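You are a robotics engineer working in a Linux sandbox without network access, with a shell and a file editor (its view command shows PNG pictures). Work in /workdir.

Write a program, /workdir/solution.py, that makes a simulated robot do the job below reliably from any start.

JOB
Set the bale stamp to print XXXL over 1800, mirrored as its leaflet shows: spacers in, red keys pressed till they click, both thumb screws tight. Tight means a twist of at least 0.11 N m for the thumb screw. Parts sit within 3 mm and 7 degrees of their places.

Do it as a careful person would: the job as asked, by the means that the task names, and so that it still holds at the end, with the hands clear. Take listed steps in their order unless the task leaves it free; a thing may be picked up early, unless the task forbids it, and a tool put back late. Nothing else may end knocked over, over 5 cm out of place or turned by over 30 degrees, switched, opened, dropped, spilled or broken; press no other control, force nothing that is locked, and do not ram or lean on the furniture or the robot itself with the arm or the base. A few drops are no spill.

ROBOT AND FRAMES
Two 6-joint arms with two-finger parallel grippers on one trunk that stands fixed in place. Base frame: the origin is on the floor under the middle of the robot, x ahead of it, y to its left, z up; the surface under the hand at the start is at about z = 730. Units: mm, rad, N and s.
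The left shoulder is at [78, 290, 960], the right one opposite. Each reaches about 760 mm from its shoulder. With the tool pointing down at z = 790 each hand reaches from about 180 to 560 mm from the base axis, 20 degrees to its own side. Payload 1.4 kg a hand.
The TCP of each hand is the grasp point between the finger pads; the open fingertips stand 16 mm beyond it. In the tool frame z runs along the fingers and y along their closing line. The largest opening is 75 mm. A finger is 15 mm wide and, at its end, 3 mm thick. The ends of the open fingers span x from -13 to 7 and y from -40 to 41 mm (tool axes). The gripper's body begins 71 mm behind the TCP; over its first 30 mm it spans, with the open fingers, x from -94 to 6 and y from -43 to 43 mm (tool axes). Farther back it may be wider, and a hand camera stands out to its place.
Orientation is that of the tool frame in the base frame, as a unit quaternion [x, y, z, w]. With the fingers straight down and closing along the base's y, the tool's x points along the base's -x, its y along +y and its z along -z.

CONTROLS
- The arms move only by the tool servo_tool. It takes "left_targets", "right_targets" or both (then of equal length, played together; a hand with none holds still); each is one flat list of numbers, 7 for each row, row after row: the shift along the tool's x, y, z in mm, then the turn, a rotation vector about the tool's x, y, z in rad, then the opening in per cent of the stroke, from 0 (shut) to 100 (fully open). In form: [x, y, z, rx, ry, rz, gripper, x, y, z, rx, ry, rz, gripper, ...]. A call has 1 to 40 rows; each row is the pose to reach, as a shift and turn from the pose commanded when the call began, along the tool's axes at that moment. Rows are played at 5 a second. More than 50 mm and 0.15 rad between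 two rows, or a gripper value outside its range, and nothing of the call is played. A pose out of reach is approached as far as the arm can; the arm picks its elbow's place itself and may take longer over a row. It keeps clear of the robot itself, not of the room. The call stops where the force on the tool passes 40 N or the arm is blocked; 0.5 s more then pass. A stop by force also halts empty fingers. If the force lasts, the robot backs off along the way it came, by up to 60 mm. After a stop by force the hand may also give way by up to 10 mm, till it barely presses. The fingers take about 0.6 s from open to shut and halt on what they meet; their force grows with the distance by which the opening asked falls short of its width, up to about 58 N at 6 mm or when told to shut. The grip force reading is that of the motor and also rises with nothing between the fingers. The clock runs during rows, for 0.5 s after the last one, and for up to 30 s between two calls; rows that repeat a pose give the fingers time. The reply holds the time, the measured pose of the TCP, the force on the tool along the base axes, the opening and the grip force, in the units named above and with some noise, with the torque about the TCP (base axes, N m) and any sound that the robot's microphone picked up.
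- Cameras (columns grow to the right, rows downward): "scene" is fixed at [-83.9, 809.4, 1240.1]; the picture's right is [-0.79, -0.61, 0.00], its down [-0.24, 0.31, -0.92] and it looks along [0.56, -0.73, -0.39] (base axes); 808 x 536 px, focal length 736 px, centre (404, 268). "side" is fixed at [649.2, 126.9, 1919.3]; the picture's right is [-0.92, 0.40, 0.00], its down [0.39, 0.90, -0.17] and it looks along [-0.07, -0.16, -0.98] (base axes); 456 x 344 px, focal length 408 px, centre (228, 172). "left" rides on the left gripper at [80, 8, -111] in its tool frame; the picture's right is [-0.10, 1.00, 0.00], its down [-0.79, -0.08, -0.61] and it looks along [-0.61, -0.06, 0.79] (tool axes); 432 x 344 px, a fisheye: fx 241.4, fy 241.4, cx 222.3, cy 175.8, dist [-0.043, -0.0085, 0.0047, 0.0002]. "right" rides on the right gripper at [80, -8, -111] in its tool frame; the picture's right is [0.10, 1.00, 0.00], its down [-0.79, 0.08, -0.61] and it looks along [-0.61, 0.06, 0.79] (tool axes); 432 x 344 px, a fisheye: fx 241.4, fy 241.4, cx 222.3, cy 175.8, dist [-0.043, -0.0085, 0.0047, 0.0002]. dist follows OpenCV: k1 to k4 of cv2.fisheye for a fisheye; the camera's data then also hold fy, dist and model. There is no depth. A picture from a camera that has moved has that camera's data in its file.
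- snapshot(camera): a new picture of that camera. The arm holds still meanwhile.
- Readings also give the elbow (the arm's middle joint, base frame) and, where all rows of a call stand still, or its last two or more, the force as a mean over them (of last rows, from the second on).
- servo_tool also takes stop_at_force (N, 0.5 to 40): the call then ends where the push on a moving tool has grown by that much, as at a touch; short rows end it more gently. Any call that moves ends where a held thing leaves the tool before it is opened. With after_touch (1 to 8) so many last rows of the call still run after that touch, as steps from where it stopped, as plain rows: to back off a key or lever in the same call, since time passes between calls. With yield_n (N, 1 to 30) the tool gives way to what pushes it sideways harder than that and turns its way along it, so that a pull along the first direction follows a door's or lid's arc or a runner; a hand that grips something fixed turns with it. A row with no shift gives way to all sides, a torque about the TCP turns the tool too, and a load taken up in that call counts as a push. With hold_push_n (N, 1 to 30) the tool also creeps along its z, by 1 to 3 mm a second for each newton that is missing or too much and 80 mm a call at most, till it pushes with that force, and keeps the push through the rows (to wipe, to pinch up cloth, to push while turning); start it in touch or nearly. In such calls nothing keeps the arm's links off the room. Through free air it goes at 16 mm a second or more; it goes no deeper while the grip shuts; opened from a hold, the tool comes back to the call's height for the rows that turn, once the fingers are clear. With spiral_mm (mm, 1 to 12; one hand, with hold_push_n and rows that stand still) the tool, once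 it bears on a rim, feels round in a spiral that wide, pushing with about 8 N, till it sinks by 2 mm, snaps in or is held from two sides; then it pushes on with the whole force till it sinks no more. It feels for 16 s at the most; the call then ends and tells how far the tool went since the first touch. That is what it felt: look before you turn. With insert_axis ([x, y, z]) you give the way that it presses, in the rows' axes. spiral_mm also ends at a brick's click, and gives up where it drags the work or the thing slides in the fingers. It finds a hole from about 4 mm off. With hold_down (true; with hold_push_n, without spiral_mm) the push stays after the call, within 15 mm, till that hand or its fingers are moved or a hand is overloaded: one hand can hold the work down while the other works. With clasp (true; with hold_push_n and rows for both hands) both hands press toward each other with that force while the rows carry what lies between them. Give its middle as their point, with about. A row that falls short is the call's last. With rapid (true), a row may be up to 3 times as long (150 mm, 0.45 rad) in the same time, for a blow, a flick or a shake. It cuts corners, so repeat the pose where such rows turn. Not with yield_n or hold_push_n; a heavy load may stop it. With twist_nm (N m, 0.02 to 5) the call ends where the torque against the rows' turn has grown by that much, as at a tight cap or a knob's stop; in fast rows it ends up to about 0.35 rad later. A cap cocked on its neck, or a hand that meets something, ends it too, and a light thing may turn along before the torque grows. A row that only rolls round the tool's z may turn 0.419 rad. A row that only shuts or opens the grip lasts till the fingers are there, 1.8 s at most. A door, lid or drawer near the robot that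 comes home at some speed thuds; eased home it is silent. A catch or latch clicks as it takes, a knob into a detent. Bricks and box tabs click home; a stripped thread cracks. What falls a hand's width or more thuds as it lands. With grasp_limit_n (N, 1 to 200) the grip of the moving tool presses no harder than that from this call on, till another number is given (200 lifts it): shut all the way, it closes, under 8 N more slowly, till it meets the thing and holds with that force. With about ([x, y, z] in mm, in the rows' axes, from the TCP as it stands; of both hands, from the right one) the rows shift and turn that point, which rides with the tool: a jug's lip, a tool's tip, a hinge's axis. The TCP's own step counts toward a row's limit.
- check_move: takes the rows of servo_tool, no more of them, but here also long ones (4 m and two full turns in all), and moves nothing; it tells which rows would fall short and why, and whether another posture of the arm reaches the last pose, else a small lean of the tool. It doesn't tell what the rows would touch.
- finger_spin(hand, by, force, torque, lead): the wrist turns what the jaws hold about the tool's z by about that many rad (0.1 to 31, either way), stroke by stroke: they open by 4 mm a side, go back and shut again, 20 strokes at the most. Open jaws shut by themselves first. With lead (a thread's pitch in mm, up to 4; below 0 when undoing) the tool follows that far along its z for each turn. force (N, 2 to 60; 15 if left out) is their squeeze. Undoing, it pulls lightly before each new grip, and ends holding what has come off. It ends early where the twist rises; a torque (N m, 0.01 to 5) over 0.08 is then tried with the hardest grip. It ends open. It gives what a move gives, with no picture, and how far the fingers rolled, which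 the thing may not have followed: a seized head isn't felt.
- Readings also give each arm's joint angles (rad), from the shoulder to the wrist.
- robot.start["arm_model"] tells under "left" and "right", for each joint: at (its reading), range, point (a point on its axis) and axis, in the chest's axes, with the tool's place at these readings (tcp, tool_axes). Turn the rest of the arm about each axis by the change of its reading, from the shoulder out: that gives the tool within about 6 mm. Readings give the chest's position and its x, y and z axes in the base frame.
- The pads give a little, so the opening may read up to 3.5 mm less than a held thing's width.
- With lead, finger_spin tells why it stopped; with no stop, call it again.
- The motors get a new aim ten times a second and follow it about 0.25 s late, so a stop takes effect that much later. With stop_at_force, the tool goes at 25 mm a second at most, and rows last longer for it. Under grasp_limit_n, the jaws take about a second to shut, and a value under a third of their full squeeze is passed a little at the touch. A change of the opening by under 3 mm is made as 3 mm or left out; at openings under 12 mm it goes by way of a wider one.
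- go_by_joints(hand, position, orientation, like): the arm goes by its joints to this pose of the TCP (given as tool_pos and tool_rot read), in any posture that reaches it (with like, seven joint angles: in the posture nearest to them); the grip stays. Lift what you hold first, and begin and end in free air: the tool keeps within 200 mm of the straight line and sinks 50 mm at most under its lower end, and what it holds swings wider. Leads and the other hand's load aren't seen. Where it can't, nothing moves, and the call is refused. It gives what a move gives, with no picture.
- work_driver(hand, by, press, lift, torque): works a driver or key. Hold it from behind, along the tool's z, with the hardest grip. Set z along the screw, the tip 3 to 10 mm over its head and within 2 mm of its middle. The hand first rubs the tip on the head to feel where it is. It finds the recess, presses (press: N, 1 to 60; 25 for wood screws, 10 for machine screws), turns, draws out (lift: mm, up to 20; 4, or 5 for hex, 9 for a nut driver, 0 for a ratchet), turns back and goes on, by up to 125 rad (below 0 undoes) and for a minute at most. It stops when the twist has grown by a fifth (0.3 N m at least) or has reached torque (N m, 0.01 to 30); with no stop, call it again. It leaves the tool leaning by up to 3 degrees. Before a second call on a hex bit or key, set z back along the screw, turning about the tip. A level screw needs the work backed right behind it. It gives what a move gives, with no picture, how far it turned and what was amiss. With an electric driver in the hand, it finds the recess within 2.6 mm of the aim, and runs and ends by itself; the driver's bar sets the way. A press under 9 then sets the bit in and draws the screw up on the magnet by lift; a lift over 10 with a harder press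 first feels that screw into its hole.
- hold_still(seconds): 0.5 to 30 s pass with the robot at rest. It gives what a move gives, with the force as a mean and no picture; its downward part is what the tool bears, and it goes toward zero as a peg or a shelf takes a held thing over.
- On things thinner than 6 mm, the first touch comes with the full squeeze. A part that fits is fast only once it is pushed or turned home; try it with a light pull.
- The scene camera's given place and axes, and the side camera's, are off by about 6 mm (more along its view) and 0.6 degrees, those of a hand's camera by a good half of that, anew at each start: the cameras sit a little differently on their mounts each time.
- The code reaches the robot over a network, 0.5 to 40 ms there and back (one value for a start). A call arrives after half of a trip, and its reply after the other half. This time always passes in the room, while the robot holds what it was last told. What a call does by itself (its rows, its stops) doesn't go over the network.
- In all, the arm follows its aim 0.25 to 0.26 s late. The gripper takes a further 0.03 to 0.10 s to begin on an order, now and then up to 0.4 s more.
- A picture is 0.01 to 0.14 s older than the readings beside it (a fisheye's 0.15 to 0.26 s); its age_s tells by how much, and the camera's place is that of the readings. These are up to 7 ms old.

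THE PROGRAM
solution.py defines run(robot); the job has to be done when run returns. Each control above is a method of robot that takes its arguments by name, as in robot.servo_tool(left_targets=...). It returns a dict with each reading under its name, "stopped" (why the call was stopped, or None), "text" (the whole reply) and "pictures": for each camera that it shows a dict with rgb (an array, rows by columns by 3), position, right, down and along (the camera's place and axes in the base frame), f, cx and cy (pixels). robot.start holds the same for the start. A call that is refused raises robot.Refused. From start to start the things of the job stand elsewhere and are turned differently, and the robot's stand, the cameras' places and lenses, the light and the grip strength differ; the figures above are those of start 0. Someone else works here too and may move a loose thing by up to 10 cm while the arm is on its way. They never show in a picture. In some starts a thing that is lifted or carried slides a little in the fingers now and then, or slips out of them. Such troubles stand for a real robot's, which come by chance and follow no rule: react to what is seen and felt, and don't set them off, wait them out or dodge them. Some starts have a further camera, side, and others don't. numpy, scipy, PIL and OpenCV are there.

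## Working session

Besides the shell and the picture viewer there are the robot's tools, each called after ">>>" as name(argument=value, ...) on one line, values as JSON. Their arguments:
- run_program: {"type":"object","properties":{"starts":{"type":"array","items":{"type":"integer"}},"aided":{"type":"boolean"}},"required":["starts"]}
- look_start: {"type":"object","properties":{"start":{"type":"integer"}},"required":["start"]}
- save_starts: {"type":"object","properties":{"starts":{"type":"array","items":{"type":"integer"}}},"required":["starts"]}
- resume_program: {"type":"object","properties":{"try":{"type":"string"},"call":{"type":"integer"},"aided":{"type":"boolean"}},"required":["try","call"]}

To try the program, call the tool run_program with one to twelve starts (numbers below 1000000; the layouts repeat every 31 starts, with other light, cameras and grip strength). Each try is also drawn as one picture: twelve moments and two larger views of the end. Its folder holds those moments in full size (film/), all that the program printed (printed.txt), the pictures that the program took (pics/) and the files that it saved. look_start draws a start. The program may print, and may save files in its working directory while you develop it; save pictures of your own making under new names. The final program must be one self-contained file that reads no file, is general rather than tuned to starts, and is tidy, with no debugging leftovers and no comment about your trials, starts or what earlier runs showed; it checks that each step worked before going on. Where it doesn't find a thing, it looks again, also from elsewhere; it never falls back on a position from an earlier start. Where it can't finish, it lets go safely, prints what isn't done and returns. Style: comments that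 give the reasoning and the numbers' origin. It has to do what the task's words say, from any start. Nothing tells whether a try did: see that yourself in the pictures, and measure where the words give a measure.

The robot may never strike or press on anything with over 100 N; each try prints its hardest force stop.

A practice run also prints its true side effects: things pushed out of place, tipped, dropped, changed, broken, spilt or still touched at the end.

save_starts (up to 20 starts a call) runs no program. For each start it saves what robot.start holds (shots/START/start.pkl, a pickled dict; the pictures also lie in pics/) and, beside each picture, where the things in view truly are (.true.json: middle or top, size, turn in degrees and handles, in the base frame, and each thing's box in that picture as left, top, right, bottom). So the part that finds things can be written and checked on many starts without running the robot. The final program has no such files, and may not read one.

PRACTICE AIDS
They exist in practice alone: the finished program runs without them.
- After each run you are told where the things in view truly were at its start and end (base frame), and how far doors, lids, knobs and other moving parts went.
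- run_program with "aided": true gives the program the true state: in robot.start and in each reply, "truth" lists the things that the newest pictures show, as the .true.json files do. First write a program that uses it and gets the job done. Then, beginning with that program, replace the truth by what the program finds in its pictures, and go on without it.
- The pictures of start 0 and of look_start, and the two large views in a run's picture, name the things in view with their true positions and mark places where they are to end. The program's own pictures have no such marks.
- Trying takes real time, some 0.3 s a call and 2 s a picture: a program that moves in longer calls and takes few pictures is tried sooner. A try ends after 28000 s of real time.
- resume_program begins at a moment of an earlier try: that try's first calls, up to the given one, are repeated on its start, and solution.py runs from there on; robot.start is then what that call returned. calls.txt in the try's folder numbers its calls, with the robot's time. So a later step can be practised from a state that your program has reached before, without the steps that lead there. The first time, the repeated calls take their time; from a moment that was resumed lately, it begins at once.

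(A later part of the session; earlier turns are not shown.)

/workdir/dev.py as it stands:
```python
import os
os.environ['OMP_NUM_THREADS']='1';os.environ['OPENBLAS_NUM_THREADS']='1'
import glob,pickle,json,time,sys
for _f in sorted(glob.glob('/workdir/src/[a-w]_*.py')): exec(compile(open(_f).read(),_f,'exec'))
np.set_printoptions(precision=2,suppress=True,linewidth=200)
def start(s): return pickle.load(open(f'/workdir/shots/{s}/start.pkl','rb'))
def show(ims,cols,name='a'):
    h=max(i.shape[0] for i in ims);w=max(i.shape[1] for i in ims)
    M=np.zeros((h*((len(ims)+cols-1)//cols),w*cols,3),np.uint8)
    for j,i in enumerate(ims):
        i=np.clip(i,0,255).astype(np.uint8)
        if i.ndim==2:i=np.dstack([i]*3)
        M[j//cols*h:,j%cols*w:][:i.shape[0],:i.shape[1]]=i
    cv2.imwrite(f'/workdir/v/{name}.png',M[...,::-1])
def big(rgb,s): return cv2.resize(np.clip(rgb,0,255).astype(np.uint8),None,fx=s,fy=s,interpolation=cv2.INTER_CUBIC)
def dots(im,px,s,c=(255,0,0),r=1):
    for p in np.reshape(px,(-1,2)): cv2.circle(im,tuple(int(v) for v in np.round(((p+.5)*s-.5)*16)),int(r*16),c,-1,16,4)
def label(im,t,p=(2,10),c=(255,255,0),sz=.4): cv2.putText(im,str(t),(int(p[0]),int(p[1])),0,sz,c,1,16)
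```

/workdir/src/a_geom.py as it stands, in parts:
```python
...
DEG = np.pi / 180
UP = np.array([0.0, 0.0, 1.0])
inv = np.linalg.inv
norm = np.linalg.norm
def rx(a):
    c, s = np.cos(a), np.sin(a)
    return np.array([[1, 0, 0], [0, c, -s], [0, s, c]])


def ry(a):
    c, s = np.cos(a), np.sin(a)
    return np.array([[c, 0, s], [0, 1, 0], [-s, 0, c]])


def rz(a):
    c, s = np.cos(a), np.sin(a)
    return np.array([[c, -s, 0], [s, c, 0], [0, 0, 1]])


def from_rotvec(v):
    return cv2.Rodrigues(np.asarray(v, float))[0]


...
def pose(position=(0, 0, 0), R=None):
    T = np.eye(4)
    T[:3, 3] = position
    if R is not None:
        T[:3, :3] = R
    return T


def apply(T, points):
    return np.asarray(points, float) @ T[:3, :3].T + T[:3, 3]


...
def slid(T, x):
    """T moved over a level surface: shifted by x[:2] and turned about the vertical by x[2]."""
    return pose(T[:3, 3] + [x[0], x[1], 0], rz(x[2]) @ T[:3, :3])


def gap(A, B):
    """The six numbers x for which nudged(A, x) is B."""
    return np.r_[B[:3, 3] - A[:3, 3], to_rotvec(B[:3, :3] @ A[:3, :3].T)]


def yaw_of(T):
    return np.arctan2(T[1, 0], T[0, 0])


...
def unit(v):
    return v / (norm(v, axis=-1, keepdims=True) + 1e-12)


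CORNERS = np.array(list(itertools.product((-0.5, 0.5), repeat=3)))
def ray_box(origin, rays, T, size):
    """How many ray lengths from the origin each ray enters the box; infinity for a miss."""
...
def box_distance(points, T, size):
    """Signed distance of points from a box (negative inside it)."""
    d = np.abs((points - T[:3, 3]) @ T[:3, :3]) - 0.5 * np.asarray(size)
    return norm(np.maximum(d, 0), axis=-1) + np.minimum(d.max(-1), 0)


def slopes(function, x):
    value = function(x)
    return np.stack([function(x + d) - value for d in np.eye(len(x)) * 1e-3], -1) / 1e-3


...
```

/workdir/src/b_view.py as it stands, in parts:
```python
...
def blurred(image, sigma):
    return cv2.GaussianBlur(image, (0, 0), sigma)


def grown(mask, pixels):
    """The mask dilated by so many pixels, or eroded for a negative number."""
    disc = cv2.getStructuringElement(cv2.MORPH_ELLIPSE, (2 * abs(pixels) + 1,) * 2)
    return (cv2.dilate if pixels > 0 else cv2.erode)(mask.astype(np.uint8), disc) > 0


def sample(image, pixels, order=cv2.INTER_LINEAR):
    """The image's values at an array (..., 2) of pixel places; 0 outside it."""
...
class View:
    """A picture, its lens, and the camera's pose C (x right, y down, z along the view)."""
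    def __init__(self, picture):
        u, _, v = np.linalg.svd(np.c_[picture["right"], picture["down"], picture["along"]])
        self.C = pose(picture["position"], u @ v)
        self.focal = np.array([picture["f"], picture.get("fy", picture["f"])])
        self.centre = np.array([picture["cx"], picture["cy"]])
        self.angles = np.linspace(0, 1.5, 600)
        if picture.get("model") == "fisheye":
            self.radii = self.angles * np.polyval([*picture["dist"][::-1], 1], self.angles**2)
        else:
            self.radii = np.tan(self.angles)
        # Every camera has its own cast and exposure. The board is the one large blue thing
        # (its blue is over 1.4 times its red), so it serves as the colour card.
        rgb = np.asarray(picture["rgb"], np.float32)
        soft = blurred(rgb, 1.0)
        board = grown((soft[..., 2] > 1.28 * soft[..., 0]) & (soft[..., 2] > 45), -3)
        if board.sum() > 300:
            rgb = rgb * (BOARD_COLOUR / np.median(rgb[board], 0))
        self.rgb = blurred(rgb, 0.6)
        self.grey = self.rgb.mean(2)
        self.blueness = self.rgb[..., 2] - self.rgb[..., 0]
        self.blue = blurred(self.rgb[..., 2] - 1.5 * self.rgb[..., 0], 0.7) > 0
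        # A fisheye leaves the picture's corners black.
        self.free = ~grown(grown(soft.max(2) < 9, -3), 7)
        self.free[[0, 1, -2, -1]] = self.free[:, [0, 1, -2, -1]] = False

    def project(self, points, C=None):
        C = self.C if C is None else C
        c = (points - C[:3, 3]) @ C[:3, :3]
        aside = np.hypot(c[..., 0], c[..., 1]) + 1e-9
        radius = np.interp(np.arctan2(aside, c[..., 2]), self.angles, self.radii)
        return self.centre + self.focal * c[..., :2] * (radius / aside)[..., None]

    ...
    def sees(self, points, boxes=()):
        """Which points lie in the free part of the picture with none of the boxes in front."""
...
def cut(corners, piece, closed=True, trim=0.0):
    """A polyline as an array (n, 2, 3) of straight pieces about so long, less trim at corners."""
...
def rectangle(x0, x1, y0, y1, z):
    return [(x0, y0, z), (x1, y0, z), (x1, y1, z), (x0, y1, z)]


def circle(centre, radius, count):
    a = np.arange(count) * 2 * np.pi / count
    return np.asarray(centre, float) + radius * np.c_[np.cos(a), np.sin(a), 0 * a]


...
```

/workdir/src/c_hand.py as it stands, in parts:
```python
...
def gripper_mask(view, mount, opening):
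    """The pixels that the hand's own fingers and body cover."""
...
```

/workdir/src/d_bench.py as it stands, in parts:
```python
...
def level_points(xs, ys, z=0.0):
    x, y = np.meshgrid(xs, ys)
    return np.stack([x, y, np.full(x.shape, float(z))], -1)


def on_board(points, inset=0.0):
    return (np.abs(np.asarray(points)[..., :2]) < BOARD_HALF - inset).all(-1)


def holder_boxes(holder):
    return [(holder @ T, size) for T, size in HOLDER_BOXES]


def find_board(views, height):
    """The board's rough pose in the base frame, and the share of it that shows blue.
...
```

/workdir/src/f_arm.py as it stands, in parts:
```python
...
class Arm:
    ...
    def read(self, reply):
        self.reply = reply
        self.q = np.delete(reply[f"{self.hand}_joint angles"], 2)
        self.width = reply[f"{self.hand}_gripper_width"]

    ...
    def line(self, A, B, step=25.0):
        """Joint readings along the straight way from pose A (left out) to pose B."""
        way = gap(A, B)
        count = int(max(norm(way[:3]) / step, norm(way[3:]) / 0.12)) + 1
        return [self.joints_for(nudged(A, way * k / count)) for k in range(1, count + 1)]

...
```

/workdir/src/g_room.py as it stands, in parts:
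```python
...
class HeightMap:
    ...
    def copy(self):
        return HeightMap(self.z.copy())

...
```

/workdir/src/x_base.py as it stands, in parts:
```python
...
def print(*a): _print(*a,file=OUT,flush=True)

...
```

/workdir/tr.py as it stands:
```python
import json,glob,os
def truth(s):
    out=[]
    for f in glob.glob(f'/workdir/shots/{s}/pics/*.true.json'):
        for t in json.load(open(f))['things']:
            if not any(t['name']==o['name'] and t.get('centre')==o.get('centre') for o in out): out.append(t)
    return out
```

```bash
cd /workdir && cat > t12.py <<'E'
from dev import *
import tr
SH={'figure eight type':'8','figure nought type':'0','figure one type':'1','figure seven type':'7','letter l type':'L','letter m type':'M','letter x type':'X','locking key':'k','spacer block':'s','thumb screw':'T'}
def tboard(s):
    b=[t for t in tr.truth(s) if t['name']=='blue work board'][0]
    return pose([b['centre'][0],b['centre'][1],740],rz((-135 if s%31==6 else -90)*DEG))
if __name__=='__main__':
  ims=[]
  for s in range(31):
    W=tboard(s);im=np.full((270,400,3),200,np.uint8)
    f=lambda p:np.c_[200+np.atleast_2d(p)[:,0]*.48,135-np.atleast_2d(p)[:,1]*.48]
    cv2.fillPoly(im,[f(np.array(rectangle(-320,320,-165,165,0))).astype(np.int32)],(120,150,220))
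    for T,sz in holder_boxes(pose([0,60,0]))[:2]: cv2.fillPoly(im,[cv2.convexHull(f(apply(T,CORNERS*sz)).astype(np.int32))],(150,150,150))
    n=0
    for t in tr.truth(s):
        if t['name'] in SH:
            n+=1;p=apply(inv(W),t['centre']);c=f(p)[0]
            cv2.circle(im,tuple(c.astype(int)),6,(255,255,255) if t['tilt']<20 else (255,255,0),-1)
            label(im,SH[t['name']],c+[-4,4],(0,0,0))
    label(im,f'{s} {W[0,3]:.0f},{W[1,3]:.0f} n{n}',c=(200,0,0));ims.append(im)
  show(ims[:16],4,'a');show(ims[16:],4,'b')
E
python t12.py
```

```text
Traceback (most recent call last):
  File "/workdir/t12.py", line 10, in <module>
    W=tboard(s);im=np.full((270,400,3),200,np.uint8)
  File "/workdir/t12.py", line 5, in tboard
    b=[t for t in tr.truth(s) if t['name']=='blue work board'][0]
      ~~~~~~~~~~~~~~~~~~~~~~~~~~~~~~~~~~~~~~~~~~~~~~~~~~~~~~~~^^^
IndexError: list index out of range
```

```bash
cd /workdir && python - <<'E'
import re
s=open('t12.py').read()
s=s.replace("""    b=[t for t in tr.truth(s) if t['name']=='blue work board'][0]
    return pose([b['centre'][0],b['centre'][1],740],rz((-135 if s%31==6 else -90)*DEG))""","""    s%=31
    if s==6: return pose([484,-60,740],rz(-135*DEG))
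    T={t['name']:t for t in tr.truth(s)}
    if 'letter m type' in T: c=np.array(T['letter m type']['centre'][:2])+[50,-64]
    else: c=np.array(T['figure seven type']['centre'][:2])+[115,-126]
    return pose([round((c[0]-35)/50)*50+35,round(c[1]/50)*50,740],rz(-np.pi/2))""")
open('t12.py','w').write(s)
E
python t12.py
```

```text
Traceback (most recent call last):
  File "/workdir/t12.py", line 14, in <module>
    W=tboard(s);im=np.full((270,400,3),200,np.uint8)
  File "/workdir/t12.py", line 9, in tboard
    else: c=np.array(T['figure seven type']['centre'][:2])+[115,-126]
                     ~^^^^^^^^^^^^^^^^^^^^^
KeyError: 'figure seven type'
```

```bash
cd /workdir && python - <<'E'
s=open('t12.py').read()
a=s.index("    T={t['name']");b=s.index("    return pose([round(")
s=s[:a]+"    c=find_board([View(p) for n,p in start(s)['pictures'].items() if n!='side'],740)[0][:3,3]\n"+s[b:]
s=s.replace("    label(im,f'{s} {W","    TB.append(W);pickle.dump(TB,open('boards.pkl','wb'))\n    label(im,f'{s} {W").replace("  ims=[]","  ims=[];TB=[]")
open('t12.py','w').write(s)
E
python t12.py
```

```text
(no output)
```

View /workdir/v/a.png

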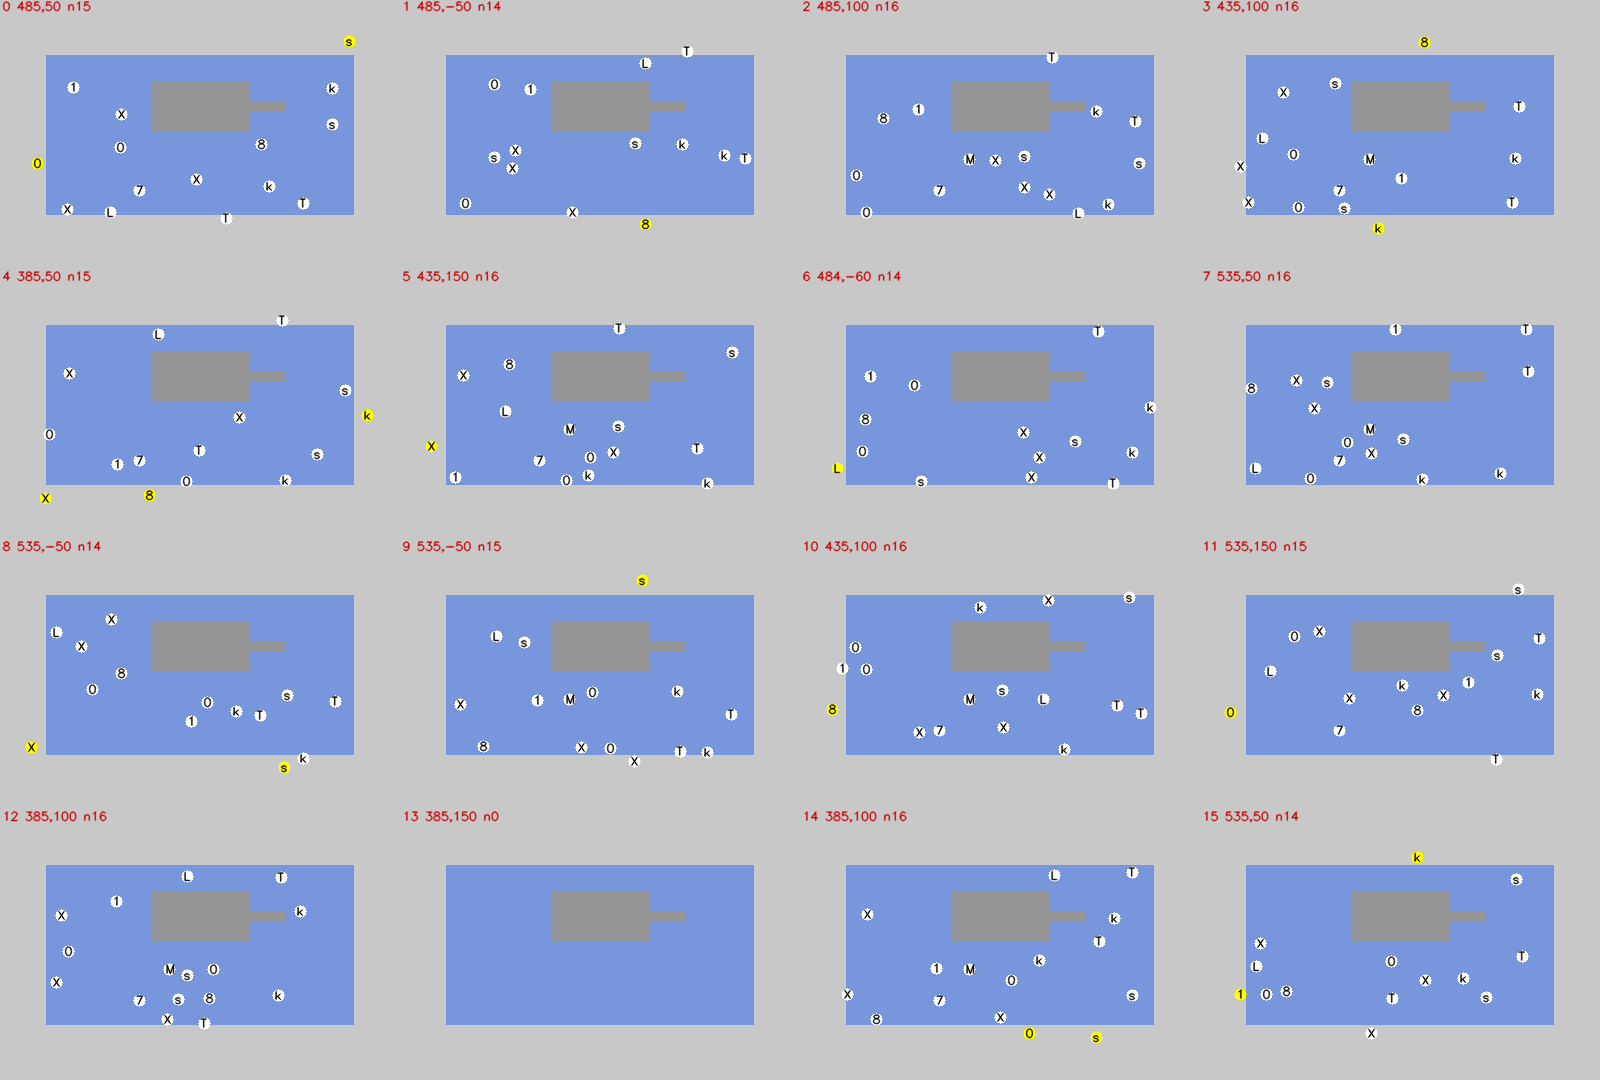

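View /workdir/v/b.png

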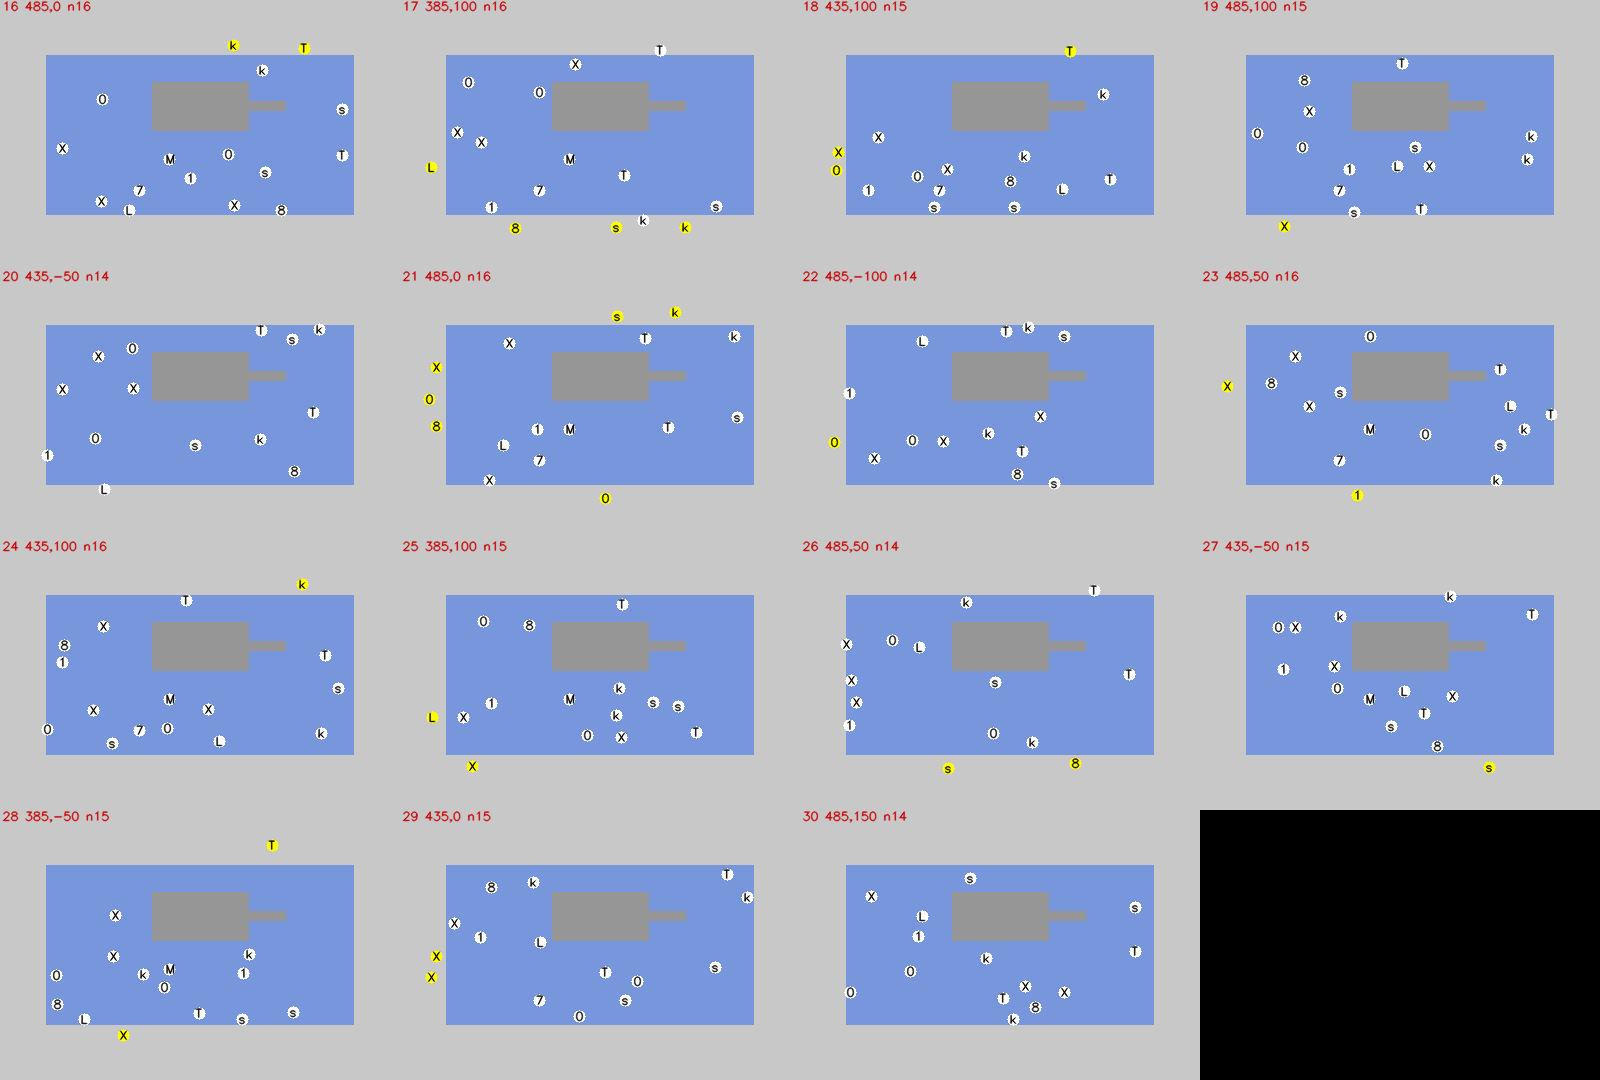

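```bash
cd /workdir && cat >> dev.py <<'E'
SH={'figure eight type':'8','figure nought type':'0','figure one type':'1','figure seven type':'7','letter l type':'L','letter m type':'M','letter x type':'X','locking key':'key','spacer block':'spacer','thumb screw':'screw'}
BOARDS=pickle.load(open('/workdir/boards.pkl','rb'))
def load(run):
    L=pickle.load(open(sorted(glob.glob(f'/workdir/runs/{run}'))[-1]+'/log.pkl','rb'));o=[]
    for k,l in enumerate(L):
        v=View(l['pic']);v.C=l['C'];v.l=l;v.n=k;v.opening=l['width'];v.free&=~grown(gripper_mask(v,l['mount'],l['width']),3);o.append(v)
    return o
def truths(views,s):
    W=BOARDS[s%31];d={}
    for v in views:
        for t in v.l['truth'] or []:
            if t['name'] in SH:
                p=apply(inv(W),t['centre'])
                for k in list(d):
                    if norm(d[k]['p']-p)<8: del d[k]
                d[t['name'],tuple(p.round())]=dict(kind=SH[t['name']],p=p,yaw=t['yaw']*DEG-yaw_of(W),tilt=t['tilt'],size=t['size'],n=v.n,ft=t['foot_top_z'])
    return list(d.values())
E
cat > t13.py <<'E'
from dev import *
im=np.full((900,1100,3),255,np.uint8)
col={'wood':(200,130,40),'key':(255,0,0),'spacer':(0,0,0),'screw':(200,200,0),'board':(0,80,255),'table':(0,200,0),'holder':(255,0,255)}
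D={k:[] for k in col};rng=np.random.default_rng(0);sz={}
for s in (21,17,18,28,16,23,15,6):
    V=load(f'013_start{s}')
    for v in V:
        if 'target' in v.l:
            t,p=v.l['target'];k=SH[t['name']];sz[k]=t['size'];k=k if k in col else 'wood'
            if not any(norm(np.array(u['centre'])-t['centre'])<3 for u in v.l['truth']): continue
            D[k].append(sample(v.rgb,v.project(p+unit(rng.normal(size=(25,3)))*(7 if k!='screw' else 4))))
        P=rng.uniform([-350,-165,0],[200,260,0],(12,3));P[~on_board(P),2]=-10;P=P[v.sees(P,holder_boxes(pose([0,60,0])))]
        D['board'].append(sample(v.rgb,v.project(P[on_board(P,5)])));D['table'].append(sample(v.rgb,v.project(P[~on_board(P,-20)])))
        P=rng.uniform([-90,20,8],[90,100,8],(3,3));D['holder'].append(sample(v.rgb,v.project(P[v.sees(P)])))
print(sz)
for k in ['board','table','holder','wood','key','screw','spacer']:
    c=np.vstack(D[k]);L=np.log(c+8);u,w=L[:,0]-L[:,1],L[:,1]-L[:,2]
    print(k,len(c),np.percentile(u,[2,10,50,90,98]),np.percentile(w,[2,10,50,90,98]),np.percentile(c.mean(1),[2,10,50,90,98]))
    dots(im,np.c_[300+u*500,700-w*500],1,col[k],1)
cv2.line(im,(300,0),(300,900),(150,150,150));cv2.line(im,(0,700),(1100,700),(150,150,150))
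show([im],1)
E
python t13.py
```

```text
{'0': [22.0, 22.0, 24.0], '8': [20.0, 22.0, 24.0], 'X': [20.0, 22.0, 24.0], 'L': [18.0, 22.0, 24.0], '1': [15.0, 22.0, 24.0], '7': [17.0, 22.0, 24.0], 'M': [23.0, 22.0, 24.0], 'spacer': [16.0, 22.0, 21.0], 'screw': [25.0, 25.0, 22.0], 'key': [14.0, 22.0, 22.0]}
board 865 [-0.34 -0.33 -0.32 -0.2   0.14] [-0.29 -0.28 -0.27 -0.19  0.3 ] [ 51.52  72.04  96.14 120.85 137.13]
table 268 [-0.14 -0.06 -0.04 -0.02  0.14] [-0.11  0.03  0.05  0.06  0.13] [ 77.81 124.18 166.25 199.3  237.92]
holder 403 [-0.08 -0.07 -0.05 -0.04 -0.03] [-0.05 -0.02  0.    0.01  0.02] [ 65.47  82.54 125.39 183.36 212.49]
wood 2925 [0.08 0.11 0.14 0.18 0.21] [0.14 0.23 0.33 0.41 0.44] [ 35.17  48.98 112.25 160.9  182.74]
key 700 [0.56 0.7  0.88 0.99 1.07] [-0.19  0.05  0.11  0.16  0.21] [ 23.62  39.72  80.05 119.36 149.49]
screw 625 [0.06 0.18 0.22 0.26 0.35] [0.31 0.78 0.95 1.08 1.21] [ 25.16  43.47  69.85 123.48 176.31]
spacer 550 [-0.12 -0.08 -0.06 -0.03  0.01] [-0.12 -0.05 -0.02  0.01  0.04] [ 20.87  32.48  79.36 109.02 132.05]
```

View /workdir/v/a.png

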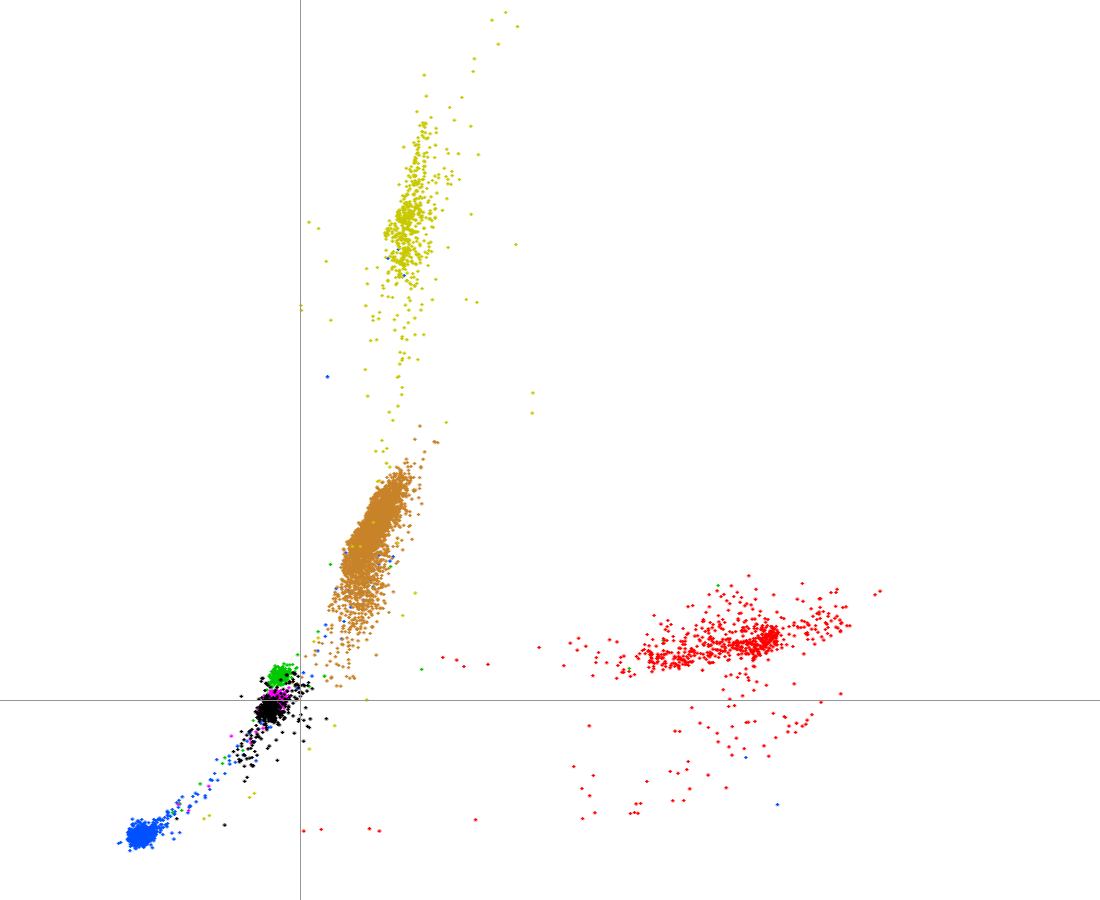

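```bash
cd /workdir && cat > t14.py <<'E'
from dev import *
o=[]
for s in (28,16,18):
    for v in load(f'013_start{s}'):
        if 'target' in v.l and 'screw' in v.l['target'][0]['name'] and v.l['target'][0]['tilt']>20:
            t,p=v.l['target'];d=unit(p-v.C[:3,3]);r=unit(np.cross(d,UP));dn=np.cross(d,r)
            g=level_points(np.linspace(-20,20,320),np.linspace(-20,20,320))
            im=np.clip(sample(v.l['pic']['rgb'],v.project(p+g[...,:1]*r+g[...,1:2]*dn),cv2.INTER_CUBIC)*1.5,0,255).astype(np.uint8).copy()
            for k in range(0,321,40): cv2.line(im,(k,312),(k,320),(255,0,0));cv2.line(im,(0,k),(8,k),(255,0,0))
            label(im,f"{s}.{v.n} el{np.degrees(np.arcsin(-d[2])):.0f} az{np.degrees(np.arctan2(d[1],d[0])):.0f} {p.round()}");o.append(im);print(t)
show(o,4)
E
python t14.py | uniq
```

```text
{'name': 'thumb screw', 'centre': [593.0, -202.0, 741.0], 'size': [25.0, 25.0, 22.0], 'yaw': 94.0, 'tilt': 180, 'foot_top_z': [730.0, 752.0]}
{'name': 'thumb screw', 'centre': [666.0, -217.0, 742.0], 'size': [25.0, 25.0, 22.0], 'yaw': -87.0, 'tilt': 90, 'foot_top_z': [724.0, 760.0]}
{'name': 'thumb screw', 'centre': [610.0, -46.0, 738.0], 'size': [25.0, 25.0, 22.0], 'yaw': 97.0, 'tilt': 52, 'foot_top_z': [720.0, 757.0]}
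```

View /workdir/v/a.png

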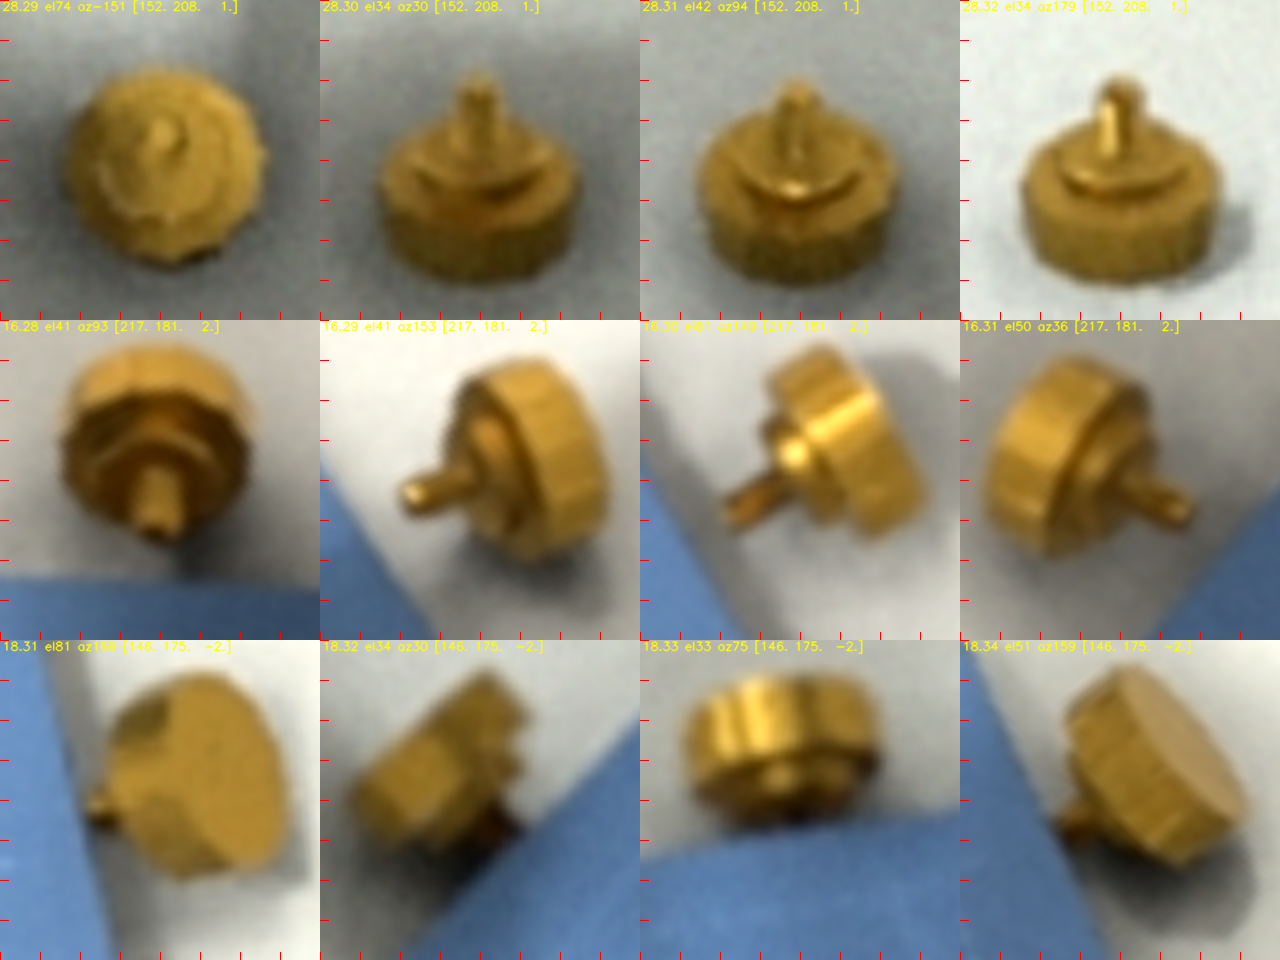

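```bash
cd /workdir && python - <<'E'
s=open('src/b_view.py').read()
s=s.replace('''def grown(mask''','''def ramp(value, none, full):
    """0 up to none, 1 from full on, and linear between them."""
    return np.clip((value - none) / (full - none), 0, 1)


def materials(rgb):
    """How much (0 to 1) each pixel looks like each material.

    The logs of red over green and of green over blue hardly change with shading. They are
    about (0.14, 0.33) for wood, (0.22, 0.95) for brass, (0.88, 0.11) for the red keys,
    (-0.06, -0.02) for slate, (-0.04, 0.05) for the table and (-0.32, -0.27) for the board.
    """
    r, g, b = np.moveaxis(np.log(rgb + 8), -1, 0)
    u, v, grey = r - g, g - b, rgb.mean(2)
    neutral = ramp(u, -0.24, -0.14) * ramp(u, 0.1, 0.02) * ramp(v, 0.2, 0.1)
    # Slate differs from the table by being a little bluer, or much darker than all around it.
    around = cv2.morphologyEx(grey, cv2.MORPH_CLOSE, np.ones((41, 41), np.uint8))
    slate = np.maximum(ramp(blurred(v, 1.0), 0.04, 0.0), ramp(grey / (around + 1), 0.7, 0.45))
    return {"wood": ramp(u, -0.04, 0.08) * ramp(u, 0.45, 0.3) * ramp(v, 0.0, 0.14) * ramp(v, 0.7, 0.55),
            "brass": ramp(v, 0.35, 0.7) * ramp(u, 0.6, 0.45),
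            "red": ramp(u, 0.25, 0.6),
            "slate": neutral * slate,
            "bare": ramp(u, 0.06, 0.02) * ramp(v, 0.2, 0.12) * ramp(v - u, -0.25, -0.15)}


def grown(mask''')
s=s.replace('''        # A fisheye leaves''','''        self.materials = materials(self.rgb)
        # A fisheye leaves''')
open('src/b_view.py','w').write(s)
E
cat > src/e_parts.py <<'E'
# ======================================================================================
# The loose parts. A part's frame lies in its middle, with z out of its face, y toward the
# top of its sign and x along the row; set in the holder, it has the holder's axes.
# ======================================================================================

DEPTH, RELIEF = 22.0, 2.0  # all blocks are as deep as a channel; the signs stand proud
TYPE_WIDTH = {"X": 20, "L": 18, "1": 15, "8": 20, "0": 22, "7": 17, "M": 23}
# The 24 ways in which a block can lie with its edges along given axes.
TURNS = np.round(Rotation.create_group("O").as_matrix())
FACES = [np.round(R) for R in (np.eye(3), rx(np.pi / 2), ry(np.pi / 2), rx(-np.pi / 2),
                               ry(-np.pi / 2), rx(np.pi))]


class Shape:
    """A stack of prisms, each given as (anticlockwise polygon, lower z, upper z), and points
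    along their edges with the edge's direction and the normals of the two faces there."""

    def __init__(self, material, size, prisms):
        self.material, self.size = material, np.array(size, float)
        self.round = len(prisms[0][0]) > 4
        self.corners = np.vstack([p + z * UP for p, *ends in prisms for z in ends])
        if not self.round:
            self.corners = CORNERS * size
        rows = []
        for polygon, low, high in prisms:
            ahead = np.roll(polygon, -1, 0)
            sides = unit(np.cross(ahead - polygon, UP))
            for a, b, side, before in zip(polygon, ahead, sides, np.roll(sides, 1, 0)):
                for ends, other in (((a + low * UP, b + low * UP), -UP),
                                    ((a + high * UP, b + high * UP), UP),
                                    ((a + low * UP, a + high * UP), before)):
                    rows += [((p + q) / 2, q - p, side, other)
                             for p, q in cut(ends, 4, False, 0 if self.round else 1)]
        self.points, self.along, *self.normals = np.swapaxes(rows, 0, 1)
        self.outward = unit(self.normals[0] + self.normals[1])
        self.sharp = (self.normals[0] * self.normals[1]).sum(1) < 0.5


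def block(material, width, height, relief=0.0):
    outline = np.array(rectangle(-width / 2, width / 2, -DEPTH / 2, DEPTH / 2, 0))
    return Shape(material, (width, DEPTH, height), [(outline, -height / 2, height / 2 - relief)])


SHAPES = {kind: block("wood", width, 24, RELIEF) for kind, width in TYPE_WIDTH.items()}
SHAPES["spacer"], SHAPES["key"] = block("slate", 16, 21), block("red", 14, 22)
SHAPES["screw"] = Shape("brass", (24, 24, 22), [(circle((0, 0, 0), 12.2, 12), 2, 11),
                                                (circle((0, 0, 0), 2.6, 6), -11, -3)])
SHAPES["stand"] = Shape("wood", (22, 22, 14), [(circle((0, 0, 0), 11.2, 12), -7, 7)])
SCREW_HEAD = (pose([0, 0, 4.5]), (21, 21, 13))  # what can hide the shank: head and collar


def likeness(view, shape, poses, boxes):
    """How well the shape's edges show in the view for each of the poses (n, 4, 4).

    Returns summed scores and their summed weights. An edge scores up to 1 by the step in
    colour across it; the outline also by having the shape's material on its inside only.
    """
    R, eye = poses[:, :3, :3], view.C[:3, 3]
    own_eye = np.einsum("nji,nj->ni", R, eye - poses[:, :3, 3])[:, None]
    sight = unit(own_eye - shape.points)
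    facing = np.array([(sight * normal).sum(2) for normal in shape.normals])
    outline = (facing.min(0) < 0) & (facing.max(0) > 0)
    # A face seen at a glancing angle is too narrow for its two edges to be told apart.
    weight = outline + 0.6 * shape.sharp * ramp(facing.min(0), 0.1, 0.25)
    if shape is SHAPES["screw"]:
        shank = shape.points[:, 2] < 0
        toward = shape.points[shank] + sight[:, shank] * np.arange(-24, 25, 6)[:, None, None, None]
        weight[:, shank] *= box_distance(toward, *SCREW_HEAD).min(0) > 1
    n, m = np.nonzero(weight)
    points, along, outward = (np.einsum("kij,kj->ki", R[n], a[m])
                              for a in (shape.points, shape.along, shape.outward))
    points += poses[n, :3, 3]
    pixels = view.project(points)
    J = slopes(view.project, poses[0, :3, 3])
    across = along @ J.T @ [[0, 1], [-1, 0]]
    weight = weight[n, m] * norm(across, axis=1) * sample(view.free, pixels, cv2.INTER_NEAREST)
    for T, size in boxes:
        weight *= ray_box(eye, points - eye, T, np.asarray(size) - 0.6) > 1
    across = unit(across) * np.sign((across * (outward @ J.T)).sum(1))[:, None]
    step = norm(sample(view.rgb, pixels + across) - sample(view.rgb, pixels - across), axis=1)
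    inside, outside = (sample(view.materials[shape.material], pixels + k * across) for k in (-2, 2))
    score = step / (step + 20) * (0.4 + 0.6 * inside)
    score = np.where(outline[n, m], 0.7 * score + 0.3 * (inside - outside), score)
    return np.bincount(n, score * weight, len(poses)), np.bincount(n, weight, len(poses))


def rating(views, shape, poses, boxes):
    """The mean score of the shape's edges over all the views, for each of the poses."""
    totals = np.zeros((2, len(poses)))
    for view in views:
        way = np.linspace(poses[0, :3, 3], view.C[:3, 3], 40)
        near = [box for box in boxes if box_distance(way, *box).min() < 22]
        totals += likeness(view, shape, poses, near)
    # A few pixels of edge prove nothing, hence the 15 that count as misses.
    return totals[0] / (totals[1] + 15)


def evolve(rate, poses, sigma, spreads=(1, 1, 0.6, 0.35, 0.2, 0.1), brood=120):
    """The best pose near the given ones, and its rating. Each round jolts the best so far by
    a share of sigma (three shifts and three turns)."""
    rng, scores = np.random.default_rng(0), rate(poses)
    for spread in spreads:
        best = np.argsort(-scores)[:2 + int(8 * spread)]
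        young, jolts = poses[rng.choice(best, brood)], rng.normal(size=(brood, 6)) * sigma * spread
        young[:, :3, 3] += jolts[:, :3]
        young[:, :3, :3] = Rotation.from_rotvec(jolts[:, 3:]).as_matrix() @ young[:, :3, :3]
        poses, scores = np.vstack([poses[best], young]), np.r_[scores[best], rate(young)]
    return poses[scores.argmax()], scores.max()


def resting(shape, R, place, level):
    """The pose of the shape, turned by R, with its lowest corner on that level."""
    return pose([place[0], place[1], level - (shape.corners @ R[2]).min()], R)


SLIDING = np.array([1.5, 1.5, 0, 0, 0, 6 * DEG])
E
cat > t15.py <<'E'
from dev import *
BOARD_BOX=(pose([0,0,-5]),(640,330,10));boxes=[BOARD_BOX]+holder_boxes(pose([0,60,0]))
G={};E=[];t0=time.time()
for s in (21,17,18,28,16,23,15,6):
    V=load(f'013_start{s}')
    for v in V:
        if 'target' in v.l:
            t,p=v.l['target'];k=SH[t['name']]
            if t['tilt']>20 or not any(norm(np.array(u['centre'])-t['centre'])<3 for u in v.l['truth']): continue
            yaw=t['yaw']*DEG-yaw_of(BOARDS[s]);sh=SHAPES[k]
            T0=resting(sh,rz(yaw),p,0 if p[2]>6 else -10)
            T,sc=evolve(lambda P:rating([v],sh,P,boxes),slid(T0,[2,-2,.1])[None],SLIDING)
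            vs=[u for u in V[:12] if u.sees(p[None],boxes)[0] and norm(u.C[:3,3]-p)<420]
            T2,sc2=evolve(lambda P:rating(vs,sh,P,boxes),slid(T0,[2,-2,.1])[None],SLIDING)
            e=np.r_[gap(T0,T)[[0,1,5]],gap(T0,T2)[[0,1,5]]]*[1,1,(k!='screw')/DEG,1,1,(k!='screw')/DEG];E.append(np.r_[e,sc,sc2])
            if np.abs(e/[1,1,2,1.5,1.5,3]).max()>1.2 or sc<.55 or sc2<.55: print(s,v.n,k,e,round(sc,2),round(sc2,2),len(vs))
            if k in TYPE_WIDTH:
                g=level_points(np.linspace(-14,14,281),np.linspace(14,-14,281),11.5)
                a=sample(v.l['pic']['rgb'],v.project(apply(T,g)),cv2.INTER_CUBIC);G.setdefault(k,[]).append(a/np.percentile(a[...,0],80)*230)
E=np.array(E);print(E.mean(0),E.std(0),(time.time()-t0)/len(E))
o=[]
for k in G:
    im=np.median(G[k],0).clip(0,255).astype(np.uint8)
    dots(im,level_points(np.arange(40,241,25),np.arange(40,241,25))[...,:2],1,(255,0,0));o.append(im)
show(o,4);pickle.dump({k:np.median(G[k],0) for k in G},open('glyphs.pkl','wb'))
E
python t15.py
```

```text
21 24 X [-0.23 -0.43 -0.88 -0.39 -0.78  3.84] 0.64 0.58 3
21 26 X [ 0.05  0.44  0.45 -0.91  0.74 -0.31] 0.7 0.51 2
21 39 screw [-1.27  0.34 -0.   -0.59  0.29 -0.  ] 0.67 0.68 6
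21 45 spacer [-0.12  0.35 -0.54 -0.35  0.3   0.5 ] 0.55 0.6 4
17 39 spacer [ 0.06 -0.42  3.8  -0.67 -0.13 -1.48] 0.59 0.66 3
18 28 spacer [-0.65 -0.2  -0.67 -1.32 -0.7   1.54] 0.54 0.57 3
18 36 screw [-0.42 -0.45 -0.   -0.47  0.23  0.  ] 0.49 0.67 5
28 23 0 [-1.21  0.25  0.53 -0.56 -0.01  0.46] 0.64 0.67 6
28 26 spacer [ 0.07  0.23  2.61 -0.61 -0.74  2.66] 0.52 0.59 4
23 29 spacer [-0.22  0.    0.95 -0.57 -0.06 -0.05] 0.54 0.62 5
23 30 screw [-0.2   0.12 -0.   -0.09  0.67  0.  ] 0.49 0.65 5
23 33 screw [-0.14  0.16  0.    0.21 -0.03 -0.  ] 0.51 0.68 5
15 31 spacer [-0.42 -0.07 -0.54 -0.46 -0.18 -0.07] 0.51 0.59 5
15 32 spacer [-0.48  1.03  0.59 -0.4   0.63  1.16] 0.58 0.55 3
6 22 M [-1.27 -0.7  -0.22 -0.6  -0.35 -0.3 ] 0.69 0.66 9
6 26 spacer [-0.66 -0.18  1.03 -0.68 -0.48 -1.16] 0.51 0.62 5
6 27 screw [-0.72 -0.08  0.   -0.76  0.76  0.  ] 0.52 0.64 4
6 28 screw [-0.19  0.04 -0.   -0.06 -0.32  0.  ] 0.59 0.53 3
6 30 key [-0.1  -0.36  1.52  0.29  0.02 -0.67] 0.52 0.69 4
[-0.4  -0.02 -0.01 -0.6   0.05 -0.14  0.65  0.66] [0.4  0.38 1.01 0.32 0.39 1.18 0.06 0.05] 0.25535214176544774
```

View /workdir/v/a.png

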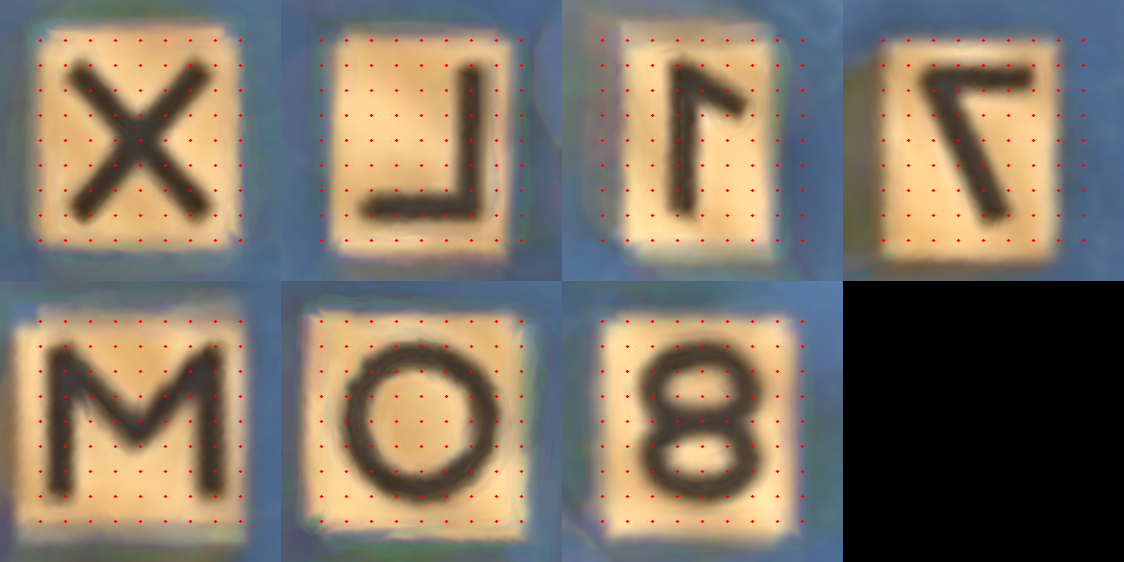

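```bash
cd /workdir && cat > t16.py <<'E'
from dev import *
BOARD_BOX=(pose([0,0,-5]),(640,330,10));boxes=[BOARD_BOX]+holder_boxes(pose([0,60,0]))
th=np.arange(48)*2*np.pi/48;rr=np.arange(3.5,9.6,.1)
def ring(v,T):
    for _ in range(3):
        P=np.stack([rr*np.cos(th)[:,None],rr*np.sin(th)[:,None],0*rr+11+0*th[:,None]],-1)
        a=sample(v.rgb[...,0],v.project(apply(T,P)),cv2.INTER_CUBIC)
        top=np.minimum(a[:,:25].max(1),a[:,-25:].max(1));lo=a.min(1)
        d=np.maximum((lo+.7*(top-lo))[:,None]-a,0)+1e-6;r=(d*rr).sum(1)/d.sum(1)
        T=T@pose([2*(r*np.cos(th)).mean(),2*(r*np.sin(th)).mean(),0])
    return np.array([r.mean(),2*(r*np.cos(2*th)).mean(),2*(r*np.sin(2*th)).mean()])
def eight(v,T):
    o=[]
    for y in (3.4,-3.4):
        P=level_points(np.r_[-np.arange(2,8,.1),np.arange(2,8,.1)],y+np.linspace(-1.5,1.5,7),11)
        a=sample(v.rgb[...,0],v.project(apply(T,P)),cv2.INTER_CUBIC).reshape(7,2,-1)
        d=np.maximum((a.min(2)*.5+.5*a.max(2))[...,None]-a,0);o.append(((d*np.arange(2,8,.1)).sum(2)/d.sum(2)).mean(1).max())
    return np.array(o)
for s in (21,17,18,28,16,23,15,6):
    V=load(f'013_start{s}')
    for v in V:
        if 'target' in v.l:
            t,p=v.l['target'];k=SH[t['name']]
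            if k not in '08' or t['tilt']>20 or not any(norm(np.array(u['centre'])-t['centre'])<3 for u in v.l['truth']): continue
            yaw=t['yaw']*DEG-yaw_of(BOARDS[s]);sh=SHAPES[k]
            T0=resting(sh,rz(yaw),p,0 if p[2]>6 else -10)
            T,sc=evolve(lambda P:rating([v],sh,P,boxes),T0[None],SLIDING)
            vs=[u for u in V[:12] if u.sees(p[None],boxes)[0] and norm(u.C[:3,3]-p)<340]
            f=ring if k=='0' else eight
            print(s,k,f(v,T),'|',*[f(u,T) for u in vs])
E
python t16.py | sort -k2,2
```

```text
15 0 [ 6.62 -0.04  0.01] | [ 6.93  0.14 -0.64] [ 6.56 -0.    0.02] [6.62 0.02 0.01] [6.5  0.16 0.03]
15 0 [ 6.65 -0.03 -0.  ] | [6.62 0.02 0.01] [ 6.73  0.43 -0.12] [6.53 0.05 0.12] [ 6.65 -0.18  0.01] [ 7.02  1.32 -0.28]
16 0 [ 6.67 -0.01  0.  ] | [6.58 0.01 0.02] [ 6.57 -0.04  0.02] [ 6.62 -0.03  0.03] [6.57 0.2  0.07] [ 6.56  0.01 -0.16]
16 0 [ 6.71 -0.03  0.02] | [ 6.65 -0.16  0.05] [ 6.66 -0.06  0.03] [ 6.6  -0.01  0.02]
17 0 [ 6.66 -0.03  0.01] | [ 6.63 -0.05  0.02] [ 6.66 -0.07  0.02]
17 0 [ 6.66 -0.04 -0.  ] | [ 6.96 -0.05 -0.8 ] [ 6.68 -0.02  0.03] [ 7.13 -0.64  0.01]
18 0 [ 6.7  -0.02  0.04] | [6.6  0.01 0.01] [ 6.5  -0.01 -0.06] [ 6.56 -0.05  0.05] [ 6.55 -0.07 -0.08] [ 6.7   0.35 -0.  ]
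23 0 [ 6.57 -0.07  0.01] | [ 6.57 -0.1   0.09] [ 6.51 -0.14  0.01]
23 0 [ 6.62 -0.   -0.  ] | [ 6.51 -0.06  0.03] [6.63 0.01 0.02] [ 6.65 -0.12  0.13] [6.53 0.03 0.05] [ 6.58  0.07 -0.01]
28 0 [ 6.66 -0.04  0.  ] | [ 6.88  0.11 -0.13] [6.55 0.03 0.05] [ 6.51 -0.01  0.04] [6.58 0.03 0.06]
28 0 [ 6.68 -0.05 -0.  ] | [ 6.59 -0.02 -0.03] [ 6.62 -0.    0.02] [ 6.57 -0.08  0.08]
6 0 [ 6.65 -0.03  0.02] | [ 6.6  -0.04  0.05] [ 6.64 -0.03 -0.02] [6.54 0.14 0.05] [6.56 0.05 0.05]
6 0 [ 6.66 -0.03 -0.01] | [ 6.72  0.4  -0.03] [ 6.7  -0.02 -0.02] [6.7  0.11 0.04] [ 6.95 -0.33 -0.51]
15 8 [4.7  4.69] | [4.22 5.71] [4.48 4.36] [4.42 4.52] [4.26 4.35]
16 8 [4.52 4.59] | [4.38 4.39] [4.51 4.48] [4.5  4.49]
18 8 [4.6  4.67] | [4.13 4.17] [4.08 4.4 ] [3.69 3.79] [4.57 4.58] [4.31 4.3 ] [4.41 4.46]
23 8 [4.63 4.65] | [4.3  4.33] [4.37 4.38]
28 8 [4.6 4.7] | [4.59 4.55] [4.55 4.5 ] [4.56 4.57]
6 8 [4.63 4.74] | [4.91 5.05] [4.53 4.73] [4.21 4.31] [4.39 4.86]
```

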